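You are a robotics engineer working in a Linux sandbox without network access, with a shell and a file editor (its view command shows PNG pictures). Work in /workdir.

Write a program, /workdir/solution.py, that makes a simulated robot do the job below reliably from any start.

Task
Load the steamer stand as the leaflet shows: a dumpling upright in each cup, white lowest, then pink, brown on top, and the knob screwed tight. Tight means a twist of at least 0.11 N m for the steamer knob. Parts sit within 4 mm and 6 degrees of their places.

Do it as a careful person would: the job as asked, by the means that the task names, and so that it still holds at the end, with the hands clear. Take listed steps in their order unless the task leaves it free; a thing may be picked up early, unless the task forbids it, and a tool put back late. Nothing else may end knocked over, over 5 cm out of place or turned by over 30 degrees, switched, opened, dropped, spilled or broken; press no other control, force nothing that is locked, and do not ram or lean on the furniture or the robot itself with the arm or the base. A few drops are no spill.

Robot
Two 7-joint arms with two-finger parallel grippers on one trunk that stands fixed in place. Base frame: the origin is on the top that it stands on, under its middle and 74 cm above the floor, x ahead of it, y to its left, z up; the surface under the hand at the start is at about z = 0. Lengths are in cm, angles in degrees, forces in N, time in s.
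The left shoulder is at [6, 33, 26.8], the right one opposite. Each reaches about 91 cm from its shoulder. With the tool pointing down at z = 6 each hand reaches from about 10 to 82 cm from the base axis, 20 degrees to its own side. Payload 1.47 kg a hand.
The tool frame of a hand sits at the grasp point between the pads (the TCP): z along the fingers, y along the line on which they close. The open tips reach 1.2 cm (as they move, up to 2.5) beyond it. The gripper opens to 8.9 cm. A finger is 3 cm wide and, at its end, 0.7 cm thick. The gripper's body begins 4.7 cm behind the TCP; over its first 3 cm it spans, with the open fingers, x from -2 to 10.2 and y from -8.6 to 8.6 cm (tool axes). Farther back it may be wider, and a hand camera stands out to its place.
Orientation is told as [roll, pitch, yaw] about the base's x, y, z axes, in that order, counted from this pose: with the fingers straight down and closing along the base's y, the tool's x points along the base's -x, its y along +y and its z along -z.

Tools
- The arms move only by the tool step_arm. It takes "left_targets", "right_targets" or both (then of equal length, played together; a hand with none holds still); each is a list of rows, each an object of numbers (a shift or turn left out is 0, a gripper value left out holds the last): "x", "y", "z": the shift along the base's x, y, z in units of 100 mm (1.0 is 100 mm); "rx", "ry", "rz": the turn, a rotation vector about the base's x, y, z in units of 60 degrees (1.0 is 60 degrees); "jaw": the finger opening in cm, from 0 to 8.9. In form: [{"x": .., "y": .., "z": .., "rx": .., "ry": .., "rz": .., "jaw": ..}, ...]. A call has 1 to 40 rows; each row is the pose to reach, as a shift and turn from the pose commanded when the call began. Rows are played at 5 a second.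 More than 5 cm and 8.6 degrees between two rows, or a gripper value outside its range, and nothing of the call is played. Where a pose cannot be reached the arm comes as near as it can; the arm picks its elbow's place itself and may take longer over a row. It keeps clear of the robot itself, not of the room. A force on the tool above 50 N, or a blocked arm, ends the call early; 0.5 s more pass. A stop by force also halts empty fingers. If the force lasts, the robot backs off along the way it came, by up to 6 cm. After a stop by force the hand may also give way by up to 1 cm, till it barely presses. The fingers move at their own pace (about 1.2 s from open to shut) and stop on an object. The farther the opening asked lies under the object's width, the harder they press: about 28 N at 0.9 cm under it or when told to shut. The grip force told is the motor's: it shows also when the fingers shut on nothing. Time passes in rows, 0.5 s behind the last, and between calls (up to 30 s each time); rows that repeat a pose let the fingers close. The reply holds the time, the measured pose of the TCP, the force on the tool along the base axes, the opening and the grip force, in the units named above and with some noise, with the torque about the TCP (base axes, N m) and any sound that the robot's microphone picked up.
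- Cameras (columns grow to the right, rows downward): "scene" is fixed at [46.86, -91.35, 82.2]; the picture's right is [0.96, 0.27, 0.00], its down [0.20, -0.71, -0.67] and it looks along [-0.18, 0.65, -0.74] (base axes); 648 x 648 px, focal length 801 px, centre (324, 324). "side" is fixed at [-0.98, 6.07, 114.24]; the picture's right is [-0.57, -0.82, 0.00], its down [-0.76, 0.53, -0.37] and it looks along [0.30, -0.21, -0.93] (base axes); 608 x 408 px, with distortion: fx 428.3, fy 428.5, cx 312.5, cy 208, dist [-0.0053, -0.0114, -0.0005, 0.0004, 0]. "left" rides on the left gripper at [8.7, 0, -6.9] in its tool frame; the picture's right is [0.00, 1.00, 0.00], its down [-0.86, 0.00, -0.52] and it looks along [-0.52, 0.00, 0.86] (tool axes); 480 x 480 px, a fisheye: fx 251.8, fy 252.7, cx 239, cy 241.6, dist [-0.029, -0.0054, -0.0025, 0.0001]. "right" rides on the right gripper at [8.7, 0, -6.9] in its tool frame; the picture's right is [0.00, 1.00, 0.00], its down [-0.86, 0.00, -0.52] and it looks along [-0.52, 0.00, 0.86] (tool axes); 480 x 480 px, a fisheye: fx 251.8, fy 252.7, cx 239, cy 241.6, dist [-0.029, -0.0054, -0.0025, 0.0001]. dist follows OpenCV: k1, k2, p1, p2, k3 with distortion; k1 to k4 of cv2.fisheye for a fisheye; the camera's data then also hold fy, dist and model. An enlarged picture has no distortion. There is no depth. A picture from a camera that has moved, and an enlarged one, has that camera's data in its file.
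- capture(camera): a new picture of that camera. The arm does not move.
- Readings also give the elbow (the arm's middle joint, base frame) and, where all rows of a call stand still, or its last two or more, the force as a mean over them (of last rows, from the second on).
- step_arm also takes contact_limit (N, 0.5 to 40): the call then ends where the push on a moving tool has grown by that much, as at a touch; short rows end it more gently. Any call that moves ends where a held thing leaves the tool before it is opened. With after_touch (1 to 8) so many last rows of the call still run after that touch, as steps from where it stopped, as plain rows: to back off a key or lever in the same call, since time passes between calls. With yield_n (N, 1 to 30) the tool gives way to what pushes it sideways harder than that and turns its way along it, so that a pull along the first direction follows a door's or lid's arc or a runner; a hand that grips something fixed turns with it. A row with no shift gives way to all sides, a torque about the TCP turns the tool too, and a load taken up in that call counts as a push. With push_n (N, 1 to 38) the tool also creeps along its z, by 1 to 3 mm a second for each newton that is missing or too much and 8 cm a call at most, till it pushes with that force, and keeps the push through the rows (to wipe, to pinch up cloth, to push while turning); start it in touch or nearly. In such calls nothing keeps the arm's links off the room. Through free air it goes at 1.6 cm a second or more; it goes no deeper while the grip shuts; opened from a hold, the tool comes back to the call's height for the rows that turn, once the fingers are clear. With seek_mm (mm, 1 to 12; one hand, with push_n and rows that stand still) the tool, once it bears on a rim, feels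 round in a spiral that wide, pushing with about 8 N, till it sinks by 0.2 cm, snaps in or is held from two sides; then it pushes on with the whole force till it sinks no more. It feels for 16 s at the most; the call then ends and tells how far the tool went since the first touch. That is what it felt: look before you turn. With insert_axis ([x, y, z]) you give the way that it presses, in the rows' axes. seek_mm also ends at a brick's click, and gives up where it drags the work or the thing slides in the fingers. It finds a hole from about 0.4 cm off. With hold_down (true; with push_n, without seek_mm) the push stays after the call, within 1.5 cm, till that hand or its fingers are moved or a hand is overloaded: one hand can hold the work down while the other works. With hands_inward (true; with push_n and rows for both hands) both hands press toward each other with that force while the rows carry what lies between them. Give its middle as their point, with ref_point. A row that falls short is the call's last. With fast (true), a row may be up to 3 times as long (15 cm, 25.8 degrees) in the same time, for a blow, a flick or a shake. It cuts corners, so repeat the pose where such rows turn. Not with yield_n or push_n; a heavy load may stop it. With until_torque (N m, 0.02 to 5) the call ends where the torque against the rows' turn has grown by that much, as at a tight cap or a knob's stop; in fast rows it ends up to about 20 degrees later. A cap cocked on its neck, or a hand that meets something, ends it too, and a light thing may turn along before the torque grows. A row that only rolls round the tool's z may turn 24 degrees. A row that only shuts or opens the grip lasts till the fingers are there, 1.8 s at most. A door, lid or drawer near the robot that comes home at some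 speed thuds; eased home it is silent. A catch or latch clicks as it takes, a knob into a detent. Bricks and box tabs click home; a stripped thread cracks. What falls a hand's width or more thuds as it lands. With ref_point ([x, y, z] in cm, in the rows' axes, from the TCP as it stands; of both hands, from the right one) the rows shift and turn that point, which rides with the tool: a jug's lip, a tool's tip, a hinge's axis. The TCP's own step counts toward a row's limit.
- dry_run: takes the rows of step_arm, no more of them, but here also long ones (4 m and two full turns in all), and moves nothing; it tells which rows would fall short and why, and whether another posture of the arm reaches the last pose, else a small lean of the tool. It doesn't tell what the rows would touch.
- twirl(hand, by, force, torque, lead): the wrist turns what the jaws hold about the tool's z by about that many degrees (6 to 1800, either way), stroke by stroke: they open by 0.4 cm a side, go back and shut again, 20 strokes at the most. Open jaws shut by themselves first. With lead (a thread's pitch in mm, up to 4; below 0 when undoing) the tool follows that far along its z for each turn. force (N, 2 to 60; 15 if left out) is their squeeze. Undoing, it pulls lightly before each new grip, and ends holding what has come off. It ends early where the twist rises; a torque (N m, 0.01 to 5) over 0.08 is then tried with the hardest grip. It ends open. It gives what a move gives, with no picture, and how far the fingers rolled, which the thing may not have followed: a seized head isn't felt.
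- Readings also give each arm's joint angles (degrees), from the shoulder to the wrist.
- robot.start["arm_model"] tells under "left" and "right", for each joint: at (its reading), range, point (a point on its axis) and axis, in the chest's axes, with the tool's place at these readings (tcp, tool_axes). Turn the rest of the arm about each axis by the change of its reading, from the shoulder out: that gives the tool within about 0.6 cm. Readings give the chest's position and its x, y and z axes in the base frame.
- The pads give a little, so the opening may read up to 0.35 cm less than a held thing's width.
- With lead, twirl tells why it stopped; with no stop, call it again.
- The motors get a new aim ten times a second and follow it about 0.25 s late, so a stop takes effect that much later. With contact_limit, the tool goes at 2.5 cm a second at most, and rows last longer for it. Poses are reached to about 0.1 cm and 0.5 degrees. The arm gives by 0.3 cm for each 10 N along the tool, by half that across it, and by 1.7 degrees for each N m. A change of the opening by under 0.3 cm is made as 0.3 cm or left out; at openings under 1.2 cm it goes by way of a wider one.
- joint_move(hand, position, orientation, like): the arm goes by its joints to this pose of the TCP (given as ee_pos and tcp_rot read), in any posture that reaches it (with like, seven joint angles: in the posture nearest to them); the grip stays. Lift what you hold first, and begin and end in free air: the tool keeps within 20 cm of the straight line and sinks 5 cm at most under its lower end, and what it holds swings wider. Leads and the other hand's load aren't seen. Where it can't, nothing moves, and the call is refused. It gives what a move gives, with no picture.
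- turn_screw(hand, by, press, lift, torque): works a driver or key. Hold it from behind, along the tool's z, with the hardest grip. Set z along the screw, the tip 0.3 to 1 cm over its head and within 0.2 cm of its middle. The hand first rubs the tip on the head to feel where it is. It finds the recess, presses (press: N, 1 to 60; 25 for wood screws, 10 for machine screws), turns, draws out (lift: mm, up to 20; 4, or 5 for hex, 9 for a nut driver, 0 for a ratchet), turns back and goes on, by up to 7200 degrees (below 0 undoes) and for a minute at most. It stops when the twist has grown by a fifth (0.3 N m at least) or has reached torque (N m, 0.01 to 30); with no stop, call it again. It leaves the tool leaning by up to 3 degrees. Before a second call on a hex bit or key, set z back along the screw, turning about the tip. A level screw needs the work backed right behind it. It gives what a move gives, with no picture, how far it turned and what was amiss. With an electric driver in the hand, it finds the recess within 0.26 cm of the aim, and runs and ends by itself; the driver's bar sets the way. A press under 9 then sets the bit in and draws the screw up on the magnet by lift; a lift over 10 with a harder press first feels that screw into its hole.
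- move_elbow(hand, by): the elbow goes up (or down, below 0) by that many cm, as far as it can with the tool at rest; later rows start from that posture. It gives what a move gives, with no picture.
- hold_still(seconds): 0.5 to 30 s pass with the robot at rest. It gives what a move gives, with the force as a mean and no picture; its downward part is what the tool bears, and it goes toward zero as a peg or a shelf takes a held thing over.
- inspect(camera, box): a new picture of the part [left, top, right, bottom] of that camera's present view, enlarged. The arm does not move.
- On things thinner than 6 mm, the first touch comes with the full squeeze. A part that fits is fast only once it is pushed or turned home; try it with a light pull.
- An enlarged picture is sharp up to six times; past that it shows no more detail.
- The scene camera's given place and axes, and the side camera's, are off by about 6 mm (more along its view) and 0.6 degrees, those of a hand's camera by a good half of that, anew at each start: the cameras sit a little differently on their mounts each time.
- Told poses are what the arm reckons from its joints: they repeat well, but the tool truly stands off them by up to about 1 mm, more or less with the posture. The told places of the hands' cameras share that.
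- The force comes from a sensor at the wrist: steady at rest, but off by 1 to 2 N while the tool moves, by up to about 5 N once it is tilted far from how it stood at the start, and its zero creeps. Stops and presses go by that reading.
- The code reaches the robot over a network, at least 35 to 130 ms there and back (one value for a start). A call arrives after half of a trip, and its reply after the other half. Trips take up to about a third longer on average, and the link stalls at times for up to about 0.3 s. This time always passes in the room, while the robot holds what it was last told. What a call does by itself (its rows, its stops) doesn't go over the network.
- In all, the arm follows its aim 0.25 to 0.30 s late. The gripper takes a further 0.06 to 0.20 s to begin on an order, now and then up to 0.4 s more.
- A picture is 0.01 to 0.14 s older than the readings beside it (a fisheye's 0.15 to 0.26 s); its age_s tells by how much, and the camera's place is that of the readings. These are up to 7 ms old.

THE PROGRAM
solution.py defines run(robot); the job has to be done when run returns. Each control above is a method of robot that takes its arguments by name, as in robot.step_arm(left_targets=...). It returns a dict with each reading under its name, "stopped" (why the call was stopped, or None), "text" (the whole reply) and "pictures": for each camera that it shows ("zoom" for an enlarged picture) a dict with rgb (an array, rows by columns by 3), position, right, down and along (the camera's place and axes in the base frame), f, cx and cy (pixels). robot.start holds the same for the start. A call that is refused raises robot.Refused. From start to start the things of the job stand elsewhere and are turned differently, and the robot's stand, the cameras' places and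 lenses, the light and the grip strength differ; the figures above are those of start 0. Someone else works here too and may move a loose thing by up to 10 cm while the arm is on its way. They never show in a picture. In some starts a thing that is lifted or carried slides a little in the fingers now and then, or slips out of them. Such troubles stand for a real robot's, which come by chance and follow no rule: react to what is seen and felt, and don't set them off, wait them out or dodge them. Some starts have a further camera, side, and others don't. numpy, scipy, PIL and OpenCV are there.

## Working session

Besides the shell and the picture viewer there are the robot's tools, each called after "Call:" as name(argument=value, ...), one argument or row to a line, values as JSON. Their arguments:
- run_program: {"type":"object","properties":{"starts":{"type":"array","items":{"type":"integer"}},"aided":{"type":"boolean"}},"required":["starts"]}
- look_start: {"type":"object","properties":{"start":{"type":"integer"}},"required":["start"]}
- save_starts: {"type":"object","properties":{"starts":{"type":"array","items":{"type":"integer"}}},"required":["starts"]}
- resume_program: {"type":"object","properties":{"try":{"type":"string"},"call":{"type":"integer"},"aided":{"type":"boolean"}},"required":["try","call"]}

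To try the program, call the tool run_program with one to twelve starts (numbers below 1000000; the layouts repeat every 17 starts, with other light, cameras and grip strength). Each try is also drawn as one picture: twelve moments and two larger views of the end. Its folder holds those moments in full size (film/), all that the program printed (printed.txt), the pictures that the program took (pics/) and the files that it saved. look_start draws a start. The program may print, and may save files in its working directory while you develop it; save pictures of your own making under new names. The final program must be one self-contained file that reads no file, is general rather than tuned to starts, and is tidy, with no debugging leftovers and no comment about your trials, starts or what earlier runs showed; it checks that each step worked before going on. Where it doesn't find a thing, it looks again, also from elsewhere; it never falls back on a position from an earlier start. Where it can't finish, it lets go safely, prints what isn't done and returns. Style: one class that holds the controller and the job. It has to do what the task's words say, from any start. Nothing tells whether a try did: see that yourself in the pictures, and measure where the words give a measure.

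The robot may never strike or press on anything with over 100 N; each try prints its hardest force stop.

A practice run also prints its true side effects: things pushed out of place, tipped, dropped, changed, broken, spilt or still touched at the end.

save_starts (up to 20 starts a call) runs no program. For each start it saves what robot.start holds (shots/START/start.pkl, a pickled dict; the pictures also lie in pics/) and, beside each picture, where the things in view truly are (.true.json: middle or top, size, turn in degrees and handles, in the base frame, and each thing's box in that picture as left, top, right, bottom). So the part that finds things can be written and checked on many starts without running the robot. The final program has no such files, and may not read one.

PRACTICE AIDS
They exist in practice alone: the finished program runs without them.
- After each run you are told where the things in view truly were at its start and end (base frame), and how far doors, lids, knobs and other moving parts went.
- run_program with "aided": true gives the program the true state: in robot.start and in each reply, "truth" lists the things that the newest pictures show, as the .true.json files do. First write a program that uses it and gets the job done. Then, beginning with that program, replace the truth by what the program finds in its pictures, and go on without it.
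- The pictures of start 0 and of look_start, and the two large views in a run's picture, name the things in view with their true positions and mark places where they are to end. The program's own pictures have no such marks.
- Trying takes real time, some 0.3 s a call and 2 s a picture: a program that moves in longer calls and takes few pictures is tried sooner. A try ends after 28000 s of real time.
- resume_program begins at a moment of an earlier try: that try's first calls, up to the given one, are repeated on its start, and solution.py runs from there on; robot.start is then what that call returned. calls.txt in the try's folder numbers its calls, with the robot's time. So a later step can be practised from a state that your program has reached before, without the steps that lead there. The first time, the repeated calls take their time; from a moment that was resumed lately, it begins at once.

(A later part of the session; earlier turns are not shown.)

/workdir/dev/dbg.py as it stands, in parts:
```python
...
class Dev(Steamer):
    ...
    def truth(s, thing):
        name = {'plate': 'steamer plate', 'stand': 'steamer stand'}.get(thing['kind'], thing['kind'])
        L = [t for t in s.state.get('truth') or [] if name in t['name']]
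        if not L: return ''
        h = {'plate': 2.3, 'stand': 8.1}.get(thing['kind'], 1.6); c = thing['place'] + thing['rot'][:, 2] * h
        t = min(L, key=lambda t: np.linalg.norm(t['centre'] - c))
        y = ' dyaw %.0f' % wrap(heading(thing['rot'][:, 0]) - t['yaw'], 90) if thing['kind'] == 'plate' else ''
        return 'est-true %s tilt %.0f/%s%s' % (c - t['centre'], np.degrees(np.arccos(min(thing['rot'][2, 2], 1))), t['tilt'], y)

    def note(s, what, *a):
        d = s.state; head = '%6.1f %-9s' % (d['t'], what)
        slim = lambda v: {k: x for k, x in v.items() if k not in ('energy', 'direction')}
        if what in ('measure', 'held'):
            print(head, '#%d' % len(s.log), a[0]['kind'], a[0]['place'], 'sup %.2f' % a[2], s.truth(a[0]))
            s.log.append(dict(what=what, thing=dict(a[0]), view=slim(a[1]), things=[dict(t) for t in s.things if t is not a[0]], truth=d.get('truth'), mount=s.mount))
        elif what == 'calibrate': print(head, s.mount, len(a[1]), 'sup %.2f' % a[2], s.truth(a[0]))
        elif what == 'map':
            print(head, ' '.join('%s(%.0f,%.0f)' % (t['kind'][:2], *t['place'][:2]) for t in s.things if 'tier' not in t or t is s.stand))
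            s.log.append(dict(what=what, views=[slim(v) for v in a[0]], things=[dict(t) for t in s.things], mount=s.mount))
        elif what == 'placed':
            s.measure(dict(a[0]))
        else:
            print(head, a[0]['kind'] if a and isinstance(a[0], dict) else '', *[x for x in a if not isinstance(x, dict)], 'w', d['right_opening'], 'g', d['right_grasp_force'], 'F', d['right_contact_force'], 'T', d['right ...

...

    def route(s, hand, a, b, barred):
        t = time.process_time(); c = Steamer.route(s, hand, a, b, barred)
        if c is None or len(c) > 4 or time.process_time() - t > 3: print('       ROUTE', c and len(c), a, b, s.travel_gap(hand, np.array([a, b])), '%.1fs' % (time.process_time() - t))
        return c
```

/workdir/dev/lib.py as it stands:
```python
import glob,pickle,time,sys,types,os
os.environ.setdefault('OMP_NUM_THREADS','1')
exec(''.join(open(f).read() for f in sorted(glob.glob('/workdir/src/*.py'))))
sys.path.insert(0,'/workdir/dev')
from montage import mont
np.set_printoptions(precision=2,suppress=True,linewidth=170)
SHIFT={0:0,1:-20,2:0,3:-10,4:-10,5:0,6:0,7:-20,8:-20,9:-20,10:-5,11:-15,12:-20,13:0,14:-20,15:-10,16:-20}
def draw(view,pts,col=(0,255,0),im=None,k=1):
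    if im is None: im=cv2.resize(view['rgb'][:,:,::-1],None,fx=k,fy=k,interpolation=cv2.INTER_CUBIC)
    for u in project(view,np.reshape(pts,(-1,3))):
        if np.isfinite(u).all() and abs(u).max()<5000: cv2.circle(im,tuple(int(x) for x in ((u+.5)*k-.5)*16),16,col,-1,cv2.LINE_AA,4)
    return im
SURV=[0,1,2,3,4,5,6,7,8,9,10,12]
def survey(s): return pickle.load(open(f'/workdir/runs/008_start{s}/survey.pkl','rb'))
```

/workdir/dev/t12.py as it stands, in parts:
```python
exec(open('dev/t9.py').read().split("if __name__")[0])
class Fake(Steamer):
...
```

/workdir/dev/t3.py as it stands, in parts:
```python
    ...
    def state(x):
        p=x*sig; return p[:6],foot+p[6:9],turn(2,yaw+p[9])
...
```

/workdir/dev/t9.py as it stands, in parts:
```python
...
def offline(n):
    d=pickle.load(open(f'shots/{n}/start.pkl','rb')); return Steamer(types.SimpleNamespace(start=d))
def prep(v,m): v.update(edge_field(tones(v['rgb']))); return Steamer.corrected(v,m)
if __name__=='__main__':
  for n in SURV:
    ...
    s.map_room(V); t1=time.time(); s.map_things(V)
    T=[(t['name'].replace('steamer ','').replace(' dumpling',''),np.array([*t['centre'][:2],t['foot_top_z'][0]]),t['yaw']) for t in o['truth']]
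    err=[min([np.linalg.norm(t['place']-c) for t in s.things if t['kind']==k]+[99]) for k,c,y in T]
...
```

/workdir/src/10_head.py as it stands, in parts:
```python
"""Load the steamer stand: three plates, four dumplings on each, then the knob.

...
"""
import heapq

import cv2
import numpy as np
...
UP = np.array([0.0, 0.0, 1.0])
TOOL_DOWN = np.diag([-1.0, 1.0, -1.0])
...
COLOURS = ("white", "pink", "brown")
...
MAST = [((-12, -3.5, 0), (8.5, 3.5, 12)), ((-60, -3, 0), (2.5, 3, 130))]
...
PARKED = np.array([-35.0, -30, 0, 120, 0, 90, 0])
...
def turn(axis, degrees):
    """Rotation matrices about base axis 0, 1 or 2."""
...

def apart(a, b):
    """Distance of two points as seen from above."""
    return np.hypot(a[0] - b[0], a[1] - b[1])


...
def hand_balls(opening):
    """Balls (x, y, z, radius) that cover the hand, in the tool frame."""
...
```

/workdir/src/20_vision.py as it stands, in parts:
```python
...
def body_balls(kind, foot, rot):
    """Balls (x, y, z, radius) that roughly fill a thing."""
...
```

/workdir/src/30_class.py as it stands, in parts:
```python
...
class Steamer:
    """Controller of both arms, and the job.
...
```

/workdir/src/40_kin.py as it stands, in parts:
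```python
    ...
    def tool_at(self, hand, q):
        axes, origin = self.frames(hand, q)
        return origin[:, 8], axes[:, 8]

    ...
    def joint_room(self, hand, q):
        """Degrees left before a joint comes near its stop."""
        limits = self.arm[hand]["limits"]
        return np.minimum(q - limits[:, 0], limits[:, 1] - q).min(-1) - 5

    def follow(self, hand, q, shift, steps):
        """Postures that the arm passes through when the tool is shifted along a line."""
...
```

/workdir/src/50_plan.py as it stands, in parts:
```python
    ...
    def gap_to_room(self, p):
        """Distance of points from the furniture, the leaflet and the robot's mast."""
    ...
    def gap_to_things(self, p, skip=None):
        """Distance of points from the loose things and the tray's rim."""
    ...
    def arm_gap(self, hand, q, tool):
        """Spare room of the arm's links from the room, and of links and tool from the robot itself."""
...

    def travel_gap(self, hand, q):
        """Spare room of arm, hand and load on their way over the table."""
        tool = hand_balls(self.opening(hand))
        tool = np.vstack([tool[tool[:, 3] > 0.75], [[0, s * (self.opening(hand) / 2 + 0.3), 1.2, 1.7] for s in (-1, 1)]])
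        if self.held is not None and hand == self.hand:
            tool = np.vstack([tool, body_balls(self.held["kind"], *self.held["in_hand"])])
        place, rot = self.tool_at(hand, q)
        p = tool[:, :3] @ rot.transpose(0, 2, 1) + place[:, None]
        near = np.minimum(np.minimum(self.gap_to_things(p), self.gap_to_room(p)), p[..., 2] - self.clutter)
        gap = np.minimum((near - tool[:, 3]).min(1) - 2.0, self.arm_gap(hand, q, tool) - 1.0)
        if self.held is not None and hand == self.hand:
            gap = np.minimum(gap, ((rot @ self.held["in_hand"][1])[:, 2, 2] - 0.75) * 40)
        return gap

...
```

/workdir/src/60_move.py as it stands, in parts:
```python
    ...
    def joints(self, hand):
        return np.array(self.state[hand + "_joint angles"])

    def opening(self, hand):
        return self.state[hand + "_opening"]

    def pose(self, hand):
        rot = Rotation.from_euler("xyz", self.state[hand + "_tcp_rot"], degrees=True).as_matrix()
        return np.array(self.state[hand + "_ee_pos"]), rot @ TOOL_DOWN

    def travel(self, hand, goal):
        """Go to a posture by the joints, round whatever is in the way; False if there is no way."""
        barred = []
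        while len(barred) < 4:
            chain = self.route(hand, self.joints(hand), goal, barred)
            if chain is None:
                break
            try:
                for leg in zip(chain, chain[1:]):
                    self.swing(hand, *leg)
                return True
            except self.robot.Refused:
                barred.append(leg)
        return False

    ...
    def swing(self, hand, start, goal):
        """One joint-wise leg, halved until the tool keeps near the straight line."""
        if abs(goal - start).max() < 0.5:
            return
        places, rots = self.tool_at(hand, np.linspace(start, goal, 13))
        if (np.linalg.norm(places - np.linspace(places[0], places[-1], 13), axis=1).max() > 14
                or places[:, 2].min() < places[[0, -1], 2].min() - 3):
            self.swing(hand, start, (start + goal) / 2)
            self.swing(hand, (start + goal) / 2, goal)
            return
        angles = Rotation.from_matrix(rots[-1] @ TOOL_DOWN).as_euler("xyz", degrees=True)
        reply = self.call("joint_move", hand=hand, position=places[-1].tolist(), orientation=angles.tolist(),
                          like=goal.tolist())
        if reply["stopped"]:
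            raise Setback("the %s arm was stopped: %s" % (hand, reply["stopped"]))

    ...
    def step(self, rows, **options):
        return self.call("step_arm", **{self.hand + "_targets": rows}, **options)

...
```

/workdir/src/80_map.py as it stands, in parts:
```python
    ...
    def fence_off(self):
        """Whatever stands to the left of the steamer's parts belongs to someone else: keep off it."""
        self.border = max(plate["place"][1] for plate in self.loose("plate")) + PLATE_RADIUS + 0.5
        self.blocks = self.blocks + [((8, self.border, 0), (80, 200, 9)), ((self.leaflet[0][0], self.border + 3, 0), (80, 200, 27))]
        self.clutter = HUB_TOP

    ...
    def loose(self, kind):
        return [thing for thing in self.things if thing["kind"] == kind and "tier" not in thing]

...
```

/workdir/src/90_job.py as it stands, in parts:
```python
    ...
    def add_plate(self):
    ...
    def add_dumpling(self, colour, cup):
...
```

```bash
cd /workdir/src && python - <<'E'
p='50_plan.py'; s=open(p).read()
a=s.index('    def travel_gap')
s=s[:a]+'''    def travel_gap(self, hand, q, lean=180):
        """Spare room of arm, hand and load on their way over the table; the load may lean so far."""
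        tool = hand_balls(self.opening(hand))
        tool = np.vstack([tool[tool[:, 3] > 0.75], [[0, s * (self.opening(hand) / 2 + 0.3), 1.2, 1.7] for s in (-1, 1)]])
        place, rot = self.tool_at(hand, q)
        gap = 99.0
        if self.held is not None and hand == self.hand:
            load = body_balls(self.held["kind"], *self.held["in_hand"])
            tool = np.vstack([tool, load[:26]])
            gap = lean - tilt_of(rot @ self.held["in_hand"][1])
        p = tool[:, :3] @ rot.transpose(0, 2, 1) + place[:, None]
        near = np.minimum(np.minimum(self.gap_to_things(p), self.gap_to_room(p)), p[..., 2] - self.clutter)
        return np.minimum(np.minimum((near - tool[:, 3]).min(1) - 2.0, self.arm_gap(hand, q, tool) - 1.0), gap)

    def route(self, hand, start, goal, barred, lean):
        """A chain of postures from start to goal whose joint-wise legs are clear, or None.

        A tree of legs grows from each end until the two meet. Close to an end, the way may be as
        tight as it is there.
        """
        ends = np.array([start, goal])
        slack, spots = np.minimum(self.travel_gap(hand, ends) - 0.1, 0), self.tool_at(hand, ends)[0]

        def advance(a, b):
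            """The part of the leg from a to b that is clear, from 0 to 1."""
            if any(abs(np.array([a, b]) - legs).max() < 3 for leg in barred for legs in (leg, leg[::-1])):
                return 0.0
            q = np.linspace(a, b, int(abs(b - a).max() / 2.0) + 3)
            for k in range(0, len(q), 24):
                away = np.linalg.norm(self.tool_at(hand, q[k:k + 24])[0][:, None] - spots, axis=2)
                tight = self.travel_gap(hand, q[k:k + 24], lean) < (slack * np.clip(1.5 - away / 8, 0, 1)).min(1)
                if tight.any():
                    return max(k + tight.argmax() - 2, 0) / (len(q) - 1)
            return 1.0

        def nearest(tree, q):
            return min(tree, key=lambda chain: np.linalg.norm((chain[-1] - q) * [2, 2, 1.5, 1.5, 1, 1, 0.5]))

        trees, limits = [[[start]], [[goal]]], self.arm[hand]["limits"]
        for attempt in range(300):
            side = attempt % 2
            chain = trees[side][-1]
            if attempt:
                if attempt <= 8:
                    aim = self.follow(hand, chain[-1], 5 * UP, 2)[0][0, -1]
                else:
                    aim = self.rng.normal(ends[side] + self.rng.random() * (ends[1 - side] - ends[side]), self.rng.uniform(15, 60))
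                    chain = nearest(trees[side], aim)
                aim = np.clip(aim, limits[:, 0] + 6, limits[:, 1] - 6)
                part = advance(chain[-1], aim)
                if part == 0:
                    continue
                chain = chain + [chain[-1] + part * (aim - chain[-1])]
                trees[side].append(chain)
            other = nearest(trees[1 - side], chain[-1]) if attempt > 8 else trees[1 - side][-1]
            if advance(chain[-1], other[-1]) == 1:
                rest = (chain + other[::-1])[::1 - 2 * side]
                short = [rest.pop(0)]
                while rest:
                    k = next((k for k in range(len(rest) - 1, 0, -1) if advance(short[-1], rest[k]) == 1), 0)
                    short, rest = short + [rest[k]], rest[k + 1:]
                return short
        return None

'''
open(p,'w').write(s)
p='60_move.py'; s=open(p).read()
s=s.replace('''            chain = self.route(hand, self.joints(hand), goal, barred)
''','''            chain = self.route(hand, self.joints(hand), goal, barred, 50)
            if chain is None and self.held is not None:
                chain = self.route(hand, self.joints(hand), goal, barred, 180)
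''').replace("barred.append(leg)","barred.append(np.array(leg))")
open(p,'w').write(s)
p='10_head.py'; s=open(p).read()
s=s.replace('import heapq\n\n','').replace('''def apart(''','''def tilt_of(rot):
    return np.degrees(np.arccos(np.clip(rot[..., 2, 2], -1, 1)))


def apart(''')
open(p,'w').write(s)
E
cd ..; sed -i 's/def route(s, hand, a, b, barred):/def route(s, hand, a, b, barred, lean):/; s/Steamer.route(s, hand, a, b, barred)/Steamer.route(s, hand, a, b, barred, lean)/' dev/dbg.py
cat > dev/fake.py <<'E'
exec(open('dev/t9.py').read().split("if __name__")[0]); import json
np.set_printoptions(precision=0)
def truth_of(n):
    T={}
    for f in glob.glob(f'/workdir/shots/{n}/pics/*.true.json'):
        for t in json.load(open(f))['things']: T[(t['name'],tuple(t['centre']))]=t
    return list(T.values())
KNOBS={0:(44,-17),1:(48,-46),2:(56,-45),3:(51,-36),4:(37,-38),5:(65,-42),6:(48,-23),7:(26,-43),8:(18,-32),9:(42,-45),10:(38,-22),12:(43,-37),11:(27.6,-40.7)}
class Fake(Steamer):
    jm=0; V=False; worst=0; deg=0
    def put(s,h,q):
        p,R=s.tool_at(h,np.array(q)); s.state[h+'_joint angles']=np.array(q); s.state[h+'_ee_pos']=p[0]; s.state[h+'_tcp_rot']=Rotation.from_matrix(R[0]@TOOL_DOWN).as_euler('xyz',degrees=True)
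    def call(s,name,**a):
        if name=='joint_move': s.deg+=abs(s.joints(a['hand'])-a['like']).max(); s.put(a['hand'],a['like']); s.jm+=1
        if name=='step_arm':
            r=a['right_targets'][-1]
            if 'jaw' in r: s.state['right_opening']=max(r['jaw'],1.8); s.state['right_grasp_force']=28 if r['jaw']<2 else 3
            d=np.array([r.get(k,0) for k in 'xyz'])*10
            if d.any():
                tr,ok=s.follow('right',s.joints('right'),d,int(np.linalg.norm(d)/2)+1); s.put('right',tr[0,-1])
                if not ok[0] or s.joint_room('right',tr[0]).min()<-4: print('      glide trouble',tr[0,-1])
        s.state['stopped']=None
        return dict(stopped=None)
    def enlarge(s,*a): return 1
    def capture(s): return 1
    def measure(s,*a,**k): return True
    def measure_held(s,view=None):
        t,(p,R)=s.held,s.pose('right'); t['place'],t['rot']=p+R@t['in_hand'][0],R@t['in_hand'][1]; return True
    def hover(s,ways):
        j=s.jm; t=time.process_time(); w=Steamer.hover(s,ways)
        if s.V or w['cost']>(5 if s.held is None else 2.5) or s.jm-j>3 or w['q'][5]<0: print('     ','put ' if s.held else 'pick',s.pose('right')[0],'tilt %.0f'%tilt_of(w['rot']@TOOL_DOWN),'cost %.1f'%w['cost'],w['q'],'moves',s.jm-j,'%.1fs'%(time.process_time()-t))
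        return w
    def route(s,*a):
        c=Steamer.route(s,*a)
        if c is None: print('      no route',a[1],a[2],a[4])
        return c
def make(n):
    d=pickle.load(open(f'shots/{n}/start.pkl','rb')); s=Fake(types.SimpleNamespace(start=d,Refused=KeyError)); sh=SHIFT[n]
    s.put('left',PARKED); s.put('right',[0,-10,0,110,0,80,0.])
    s.things=[dict(kind=t['name'].replace('steamer ','').replace(' dumpling',''),place=np.array([*t['centre'][:2],t['foot_top_z'][0]]),rot=turn(2,t['yaw'])) for t in truth_of(n)]
    if n in KNOBS: s.things.append(dict(kind='knob',place=np.r_[KNOBS[n],0.],rot=np.eye(3)))
    s.stand=[t for t in s.things if t['kind']=='stand'][0]; s.stand['tier']=-1
    s.leaflet=np.array([54.8,-35.5+sh-(2 if n in(1,4) else 0),0]),np.eye(3); s.tray=np.array([36.5,-42.5+sh,0]),np.eye(3)
    s.blocks=MAST+[((73.3,-300,0),(200,300,200)),((11,-300,0),(200,-59.9+sh,16.9)),((47.3,-300,44),(200,-63+sh,200))]; s.fence_off(); return s
if __name__=='__main__':
  for n in map(int,sys.argv[1:]):
    s=make(n); t0=time.process_time(); print(n,len(s.things),flush=True)
    try:
        for c in COLOURS:
            s.add_plate()
            for cup in range(4):
                if s.loose(c): s.add_dumpling(c,cup)
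    except Setback as e: print('   SETBACK',e,c,cup if s.plates else '',s.held and s.held['kind'],[t['place'] for t in s.loose(c)])
    print('   moves',s.jm,'deg %.0f'%s.deg,'cpu %.0f'%(time.process_time()-t0),flush=True)
E
(timeout 560 python dev/fake.py 0 1 2 3 4 5 6 7 8 > /tmp/a.txt &  timeout 560 python dev/fake.py 9 10 11 12 13 14 15 16 > /tmp/b.txt; wait); cat /tmp/a.txt /tmp/b.txt
```

```text
0 17
      pick [ 13. -22.  11.] tilt 20 cost 3.5 [ 141.   51. -106.  156. -141.  -68.  117.] moves 5 0.1s
      no route [ 141.   50. -105.  156. -142.  -67.  118.] [ 61. -27.  -5. 143.   2.  83.  11.] 50
      put  [ 18. -12.  21.] tilt 20 cost 2.2 [ 61. -27.  -5. 143.   2.  83.  11.] moves 5 1.7s
      pick [ 31. -56.  11.] tilt 27 cost 6.1 [ -7. -22. -30. 162. -62.  37. -76.] moves 2 0.0s
      put  [  9. -10.  21.] tilt 27 cost 4.1 [123. -54. -10. 163. -35.  80. -68.] moves 2 0.1s
      put  [ 13. -16.  21.] tilt 20 cost 3.2 [  19.  -26.   14.  149. -153.  -66. -124.] moves 4 0.2s
      pick [ 27. -29.  11.] tilt 20 cost 3.9 [ -33.   -5.   12.  151. -151.  -45. -133.] moves 3 0.0s
      put  [  9. -10.  21.] tilt 20 cost 3.2 [104. -53.  -1. 162. -22.  73. -80.] moves 5 0.2s
      put  [ 13. -16.  21.] tilt 20 cost 3.1 [  17.  -20.   20.  144. -156.  -69. -138.] moves 3 0.0s
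   moves 67 deg 3518 cpu 11
1 17
      put  [ 18. -36.  21.] tilt 20 cost 3.6 [ 50. -56. -49. 150. 160. -76. -90.] moves 3 0.9s
      put  [ 24. -37.  21.] tilt 20 cost 2.6 [-10. -39.  -2. 152.  -2.  88.   0.] moves 1 0.0s
      put  [ 25. -31.  21.] tilt 20 cost 2.6 [  4. -38.  -1. 151.   3.  87.  10.] moves 1 0.0s
      put  [ 19. -29.  21.] tilt 20 cost 3.9 [ 109.  -43.  -53.  149.  153.  -84. -153.] moves 5 0.7s
      put  [ 19. -29.  21.] tilt 20 cost 3.1 [ 17. -57.   8. 160.  -2.  94. -27.] moves 1 0.0s
      pick [ 27. -75.  11.] tilt 20 cost 4.5 [-97.  32.  56. 113. 121. -47.  83.] moves 4 0.1s
      put  [ 18. -36.  21.] tilt 20 cost 3.4 [ 54. -58. -50. 150. 159. -78. -88.] moves 1 0.0s
      pick [44. -2. 12.] tilt 37 cost 0.5 [19. 33. 11. 92. 17. 84. 34.] moves 4 0.0s
      put  [ 19. -29.  21.] tilt 20 cost 2.6 [ 17. -55.   5. 159.  -1.  95. -17.] moves 2 0.0s
      pick [ 64. -68.  11.] tilt 20 cost 2.8 [-33.  36.   0.  94.  14.  33. 146.] moves 4 0.1s
      put  [ 18. -36.  21.] tilt 20 cost 2.6 [-17. -57.   1. 160.   1.  97.   0.] moves 1 0.0s
   moves 57 deg 3015 cpu 10
2 17
      put  [ 15. -12.  21.] tilt 20 cost 3.6 [100. -54. -11. 161. -29.  79. -71.] moves 2 0.0s
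      pick [ 16. -25.  11.] tilt 20 cost 3.8 [ 98. -43. -64. 160. 156. -52. -90.] moves 3 0.0s
      put  [ 22. -15.  21.] tilt 20 cost 2.2 [ 46. -30.  -5. 146.   8.  81.  28.] moves 4 0.2s
      put  [ 15. -12.  21.] tilt 20 cost 3.0 [ 72. -38.   8. 152. -11.  79. -46.] moves 2 0.0s
   moves 50 deg 2260 cpu 8
3 17
      pick [ 16. -33.  11.] tilt 20 cost 4.6 [  81.  -41.  -67.  160.  150.  -61. -125.] moves 3 0.0s
      put  [ 17. -12.  21.] tilt 20 cost 2.2 [ 67. -29.  -3. 145.  -1.  84.   1.] moves 4 1.4s
      put  [ 13. -18.  21.] tilt 20 cost 3.2 [ 77. -50.   2. 158.  -9.  89. -30.] moves 3 0.0s
      put  [ 19. -22.  21.] tilt 20 cost 3.1 [ 24. -47.   5. 156.  11.  90.  21.] moves 1 0.0s
      put  [ 19. -22.  21.] tilt 20 cost 2.8 [ 28. -48.  -1. 157.   9.  89.  27.] moves 1 0.0s
      pick [ 16. -43.  11.] tilt 20 cost 3.3 [ 27. -56. -68. 158. 143. -59. -75.] moves 4 0.0s
      put  [ 22. -16.  21.] tilt 20 cost 2.2 [ 42. -29.   1. 145.   4.  84.   9.] moves 4 0.5s
      pick [ 37. -65.  11.] tilt 20 cost 2.9 [  49.   22.  -88.  144.   16.   23. -140.] moves 4 0.1s
      put  [ 17. -12.  21.] tilt 20 cost 2.1 [ 66. -29.  -2. 145.  -1.  84.   0.] moves 5 0.1s
      put  [ 13. -18.  21.] tilt 20 cost 2.9 [ 71. -51.   8. 158.  -6.  88. -36.] moves 4 0.0s
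   moves 66 deg 2885 cpu 10
4 17
      put  [ 19. -18.  21.] tilt 20 cost 2.5 [ 46. -37.   3. 150.   2.  87.  -0.] moves 1 0.0s
      pick [ 17. -38.  11.] tilt 20 cost 3.4 [  66.  -52.  -72.  158.  143.  -66. -108.] moves 5 0.0s
      put  [ 17. -11.  21.] tilt 20 cost 2.2 [ 65. -26.  -2. 143.  -1.  83.   0.] moves 6 0.6s
      put  [ 11. -12.  21.] tilt 20 cost 2.3 [ 80. -33.  -2. 148.  -1.  85.   0.] moves 4 0.1s
      put  [ 12. -19.  21.] tilt 20 cost 3.3 [130. -33. -18. 154. 152. -72. 136.] moves 3 0.1s
      pick [ 44. -11.  12.] tilt 37 cost 0.5 [ 36.  29.   1.  98. -14.  88. -18.] moves 7 0.2s
      put  [ 12. -19.  21.] tilt 20 cost 3.1 [126. -32. -15. 154. 154. -71. 134.] moves 7 0.4s
      pick [52.  8. 12.] tilt 37 cost 0.6 [  3.  27.  38. 125.  -1.  -1. 154.] moves 3 0.2s
      pick [ 31. -65.  11.] tilt 20 cost 3.5 [  20.   45.  -88.  127. -124.  -44.   -9.] moves 3 0.1s
      put  [ 12. -19.  21.] tilt 20 cost 2.3 [ 66. -48.   1. 156.   1.  92.   0.] moves 5 0.1s
   moves 81 deg 3676 cpu 9
5 17
      put  [ 17. -18.  21.] tilt 20 cost 2.8 [ 51. -42.  -5. 153.   4.  87.  21.] moves 1 0.0s
      put  [ 10. -17.  21.] tilt 20 cost 3.8 [125. -59. -22. 158. -27.  97. -22.] moves 2 0.0s
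      pick [44. -3. 12.] tilt 37 cost 0.5 [ 47.  35.   1.  88. -19.  90. -26.] moves 8 0.1s
      put  [ 17. -18.  21.] tilt 20 cost 2.6 [ 39. -42.   4. 153.   9.  88.  18.] moves 1 0.0s
      put  [ 10. -17.  21.] tilt 20 cost 3.2 [ 87. -57.   8. 162. -10.  87. -54.] moves 3 0.0s
   moves 59 deg 2636 cpu 7
6 17
      pick [ 12. -42.  11.] tilt 20 cost 4.4 [  30.  -45.  -71.  159.  147.  -63. -117.] moves 5 0.0s
      no route [  29.  -44.  -71.  158.  148.  -62. -118.] [ 70. -45.   3. 156. -11.  84. -41.] 50
      put  [ 17. -17.  21.] tilt 20 cost 3.1 [ 70. -45.   3. 156. -11.  84. -41.] moves 5 1.3s
      put  [ 17. -17.  21.] tilt 20 cost 2.8 [ 72. -47.   3. 157. -13.  84. -46.] moves 3 0.1s
      pick [  8. -17.  11.] tilt 20 cost 3.0 [144. -13. -22. 159. 150. -48. 145.] moves 3 0.7s
      put  [ 20. -11.  21.] tilt 20 cost 2.1 [ 51. -24.   1. 141.   7.  82.  17.] moves 4 1.0s
   moves 58 deg 2799 cpu 11
7 17
      put  [ 26. -32.  21.] tilt 20 cost 2.5 [ -2. -37.   4. 150.   2.  87.  -0.] moves 1 0.0s
      put  [ 24. -25.  21.] tilt 20 cost 2.5 [ 27. -37.  -3. 150.  -2.  87.   0.] moves 2 0.0s
      pick [ 48. -66.  11.] tilt 14 cost 5.1 [-34.  15.  -6. 122.  19.  34. 125.] moves 1 0.0s
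      put  [ 18. -27.  21.] tilt 14 cost 3.4 [ 82. -32. -23. 151. 161. -73. 162.] moves 5 0.1s
      put  [ 19. -34.  21.] tilt 20 cost 3.5 [ 70. -60. -52. 149. 157. -78. -82.] moves 3 1.6s
      put  [ 19. -34.  21.] tilt 20 cost 3.1 [ -7. -57.  -8. 160.   3.  94.  27.] moves 1 0.0s
      put  [ 18. -27.  21.] tilt 20 cost 3.3 [ 53. -59.  -7. 161. -12.  97. -18.] moves 2 0.0s
      put  [ 18. -27.  21.] tilt 20 cost 2.6 [ 20. -55.   1. 159.   4.  95.   9.] moves 3 0.0s
      put  [ 19. -34.  21.] tilt 20 cost 2.6 [ -1. -54.   2. 159.  -1.  95.  -9.] moves 1 0.0s
   moves 51 deg 2883 cpu 11
8 17
      put  [ 25. -29.  21.] tilt 20 cost 3.3 [ 25. -50.   4. 159. -13.  84. -50.] moves 2 0.0s
      put  [ 25. -29.  21.] tilt 20 cost 3.0 [ 24. -51.   5. 159. -12.  83. -54.] moves 2 0.0s
   moves 44 deg 1958 cpu 9
9 17
      put  [ 19. -26.  21.] tilt 20 cost 3.4 [ 69. -29.  -4. 152. 160. -69. 130.] moves 3 0.0s
      pick [ 45. -61.  11.] tilt 20 cost 3.2 [-44.  14.   1. 120.  24.  53.  61.] moves 4 0.0s
      put  [ 23. -32.  21.] tilt 20 cost 3.1 [ -6. -47.  -0. 156.   7.  90.  20.] moves 1 0.0s
      pick [ 10. -42.  11.] tilt 20 cost 4.4 [  22.  -41.  -69.  159.  149.  -61. -125.] moves 5 0.0s
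      put  [ 23. -32.  21.] tilt 20 cost 2.7 [ -8. -47.   1. 156.   8.  90.  18.] moves 6 0.4s
      put  [ 19. -26.  21.] tilt 20 cost 3.1 [ 93. -31. -22. 153. 154. -73. 146.] moves 4 0.1s
   moves 59 deg 2882 cpu 9
10 17
      put  [ 26. -22.  21.] tilt 20 cost 2.6 [  5. -37.  10. 151.  17.  83.  30.] moves 1 0.0s
      pick [ 17. -35.  11.] tilt 20 cost 3.5 [  78.  -46.  -71.  159.  146.  -64. -117.] moves 3 0.0s
      put  [ 27. -13.  21.] tilt 20 cost 2.1 [ 48. -16.  -2. 135.  -4.  81.  -9.] moves 7 1.6s
      pick [ 14. -42.  11.] tilt 20 cost 3.3 [  34.  -52.  -71.  158.  144.  -63. -100.] moves 4 0.0s
      put  [ 22. -16.  21.] tilt 20 cost 2.1 [ 50. -30.  -3. 145.  -1.  84.   0.] moves 4 0.9s
   moves 60 deg 2502 cpu 11
11 17
      put  [ 20. -26.  21.] tilt 20 cost 3.1 [ 27. -48.   7. 156.  -2.  90. -20.] moves 2 0.0s
      put  [ 20. -33.  21.] tilt 20 cost 3.4 [ 73. -58. -53. 148. 157. -76. -82.] moves 3 0.6s
      pick [ 11. -42.  11.] tilt 20 cost 4.8 [  22.  -40.  -68.  160.  151.  -60. -125.] moves 5 0.0s
      no route [  21.  -38.  -68.  159.  152.  -59. -127.] [ 34. -48.   2. 156.  -5.  90. -18.] 50
      put  [ 20. -26.  21.] tilt 20 cost 2.8 [ 34. -48.   2. 156.  -5.  90. -18.] moves 5 1.3s
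      put  [ 20. -33.  21.] tilt 20 cost 3.4 [-26. -58.   6. 161.  15.  95.  27.] moves 1 0.0s
   moves 51 deg 2376 cpu 9
12 17
      put  [ 17. -32.  21.] tilt 20 cost 3.6 [ 77. -62. -48. 152. 158. -79. -82.] moves 3 0.7s
      put  [ 24. -29.  21.] tilt 20 cost 2.7 [ 16. -41.  -2. 153.  -1.  89.   0.] moves 1 0.0s
      put  [ 21. -23.  21.] tilt 20 cost 2.7 [ 28. -41.   5. 153.   3.  88.  -0.] moves 1 0.0s
      put  [ 15. -25.  21.] tilt 20 cost 4.2 [ 144.  -56.  -52.  152.  152.  -89. -136.] moves 4 0.3s
      put  [ 17. -32.  21.] tilt 20 cost 3.5 [ 73. -58. -48. 151. 160. -77. -88.] moves 6 0.8s
      no route [-44.  36.   9.  87.  14.  67.  58.] [ 128.  -41.  -49.  150.  157.  -82. -152.] 50
      put  [ 15. -25.  21.] tilt 20 cost 3.7 [ 128.  -41.  -49.  150.  157.  -82. -152.] moves 3 1.5s
      put  [ 15. -25.  21.] tilt 20 cost 2.7 [ 39. -58.  -2. 161.   1.  97.   8.] moves 1 0.0s
      put  [ 17. -31.  21.] tilt 20 cost 2.7 [  7. -59.   4. 161.   0.  98.  -8.] moves 1 0.0s
   moves 57 deg 3292 cpu 10
13 16
      pick [ 40. -55.  11.] tilt 20 cost 5.0 [ -5.  -4. -22. 145. -35.  38. -79.] moves 3 0.0s
      put  [16. -9. 21.] tilt 20 cost 3.2 [140. -56. -49. 145. 140. -62.   0.] moves 5 0.9s
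      pick [ 33. -56.  11.] tilt 20 cost 3.1 [  82.   42. -105.  158.   43.   33. -151.] moves 5 0.1s
      put  [16. -2. 21.] tilt 20 cost 2.3 [ 87. -16.  -5. 135. -15.  76. -36.] moves 5 0.1s
      put  [16. -9. 21.] tilt 20 cost 3.0 [  23.  -24.   18.  144. -148.  -56.  -88.] moves 5 0.4s
   moves 65 deg 2913 cpu 9
14 16
      pick [ 11. -47.  11.] tilt 14 cost 4.6 [  19.  -55.  -70.  157.  138.  -67. -101.] moves 3 0.0s
      put  [ 20. -32.  21.] tilt 14 cost 3.4 [ 51. -31. -16. 151. 161. -71. 146.] moves 2 0.1s
      put  [ 20. -39.  21.] tilt 20 cost 3.2 [-30. -50.  -2. 157.   5.  91.  20.] moves 1 0.0s
      put  [ 20. -32.  21.] tilt 20 cost 3.4 [ 49. -63. -17. 161. -22. 100. -18.] moves 2 0.0s
      put  [ 20. -39.  21.] tilt 20 cost 2.8 [-25. -49.  -4. 157.   3.  91.  18.] moves 1 0.0s
   moves 45 deg 2642 cpu 7
15 16
      pick [ 57. -64.  11.] tilt 20 cost 3.2 [-20.  36.  -6.  87. -18.  63. -67.] moves 5 0.1s
      put  [ 22. -16.  21.] tilt 20 cost 3.0 [   3.  -17.   16.  141. -153.  -63. -119.] moves 5 0.5s
      pick [  7. -45.  11.] tilt 20 cost 4.1 [ -8. -53. -70. 158. 145. -62. -91.] moves 4 0.0s
      put  [ 21. -16.  21.] tilt 20 cost 2.9 [ 85. -31.  -9. 149. 152. -55.  79.] moves 1 0.0s
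      pick [ 28. -66.  11.] tilt 20 cost 3.3 [  19.   52.  -95.  132. -114.  -50.  -23.] moves 5 0.2s
      put  [ 22. -16.  21.] tilt 20 cost 2.1 [ 46. -29.   1. 145.   1.  84.  -0.] moves 4 0.3s
   moves 60 deg 2627 cpu 10
16 16
      pick [ 17. -32.  11.] tilt 20 cost 3.9 [ 100.  -44.  -70.  159.  146.  -64. -125.] moves 4 0.1s
      put  [ 25. -41.  21.] tilt 20 cost 2.4 [-19. -35.  -5. 149.   1.  85.  11.] moves 6 1.2s
      put  [ 23. -34.  21.] tilt 20 cost 3.3 [ 39. -29.  -6. 152. 155. -65. 117.] moves 3 0.0s
      pick [ 12. -16.  12.] tilt 37 cost 0.6 [ 44. -15.  27. 152.   6.  79.  -5.] moves 5 0.1s
      put  [ 23. -34.  21.] tilt 20 cost 3.2 [  9. -55.   7. 161. -10.  86. -54.] moves 2 0.0s
      pick [ 16. -45.  11.] tilt 20 cost 3.2 [-115.  -12.   27.  158. -152.  -49. -151.] moves 2 0.0s
      pick [ 10. -44.  11.] tilt 20 cost 3.3 [  13.  -55.  -71.  158.  143.  -66. -100.] moves 3 0.0s
      put  [ 30. -32.  21.] tilt 20 cost 2.1 [  0. -28.   1. 144.   1.  84.  -0.] moves 4 0.5s
      put  [ 24. -34.  21.] tilt 20 cost 2.1 [ -7. -42.   2. 153.   1.  89.   0.] moves 4 0.2s
   moves 65 deg 3128 cpu 11
```

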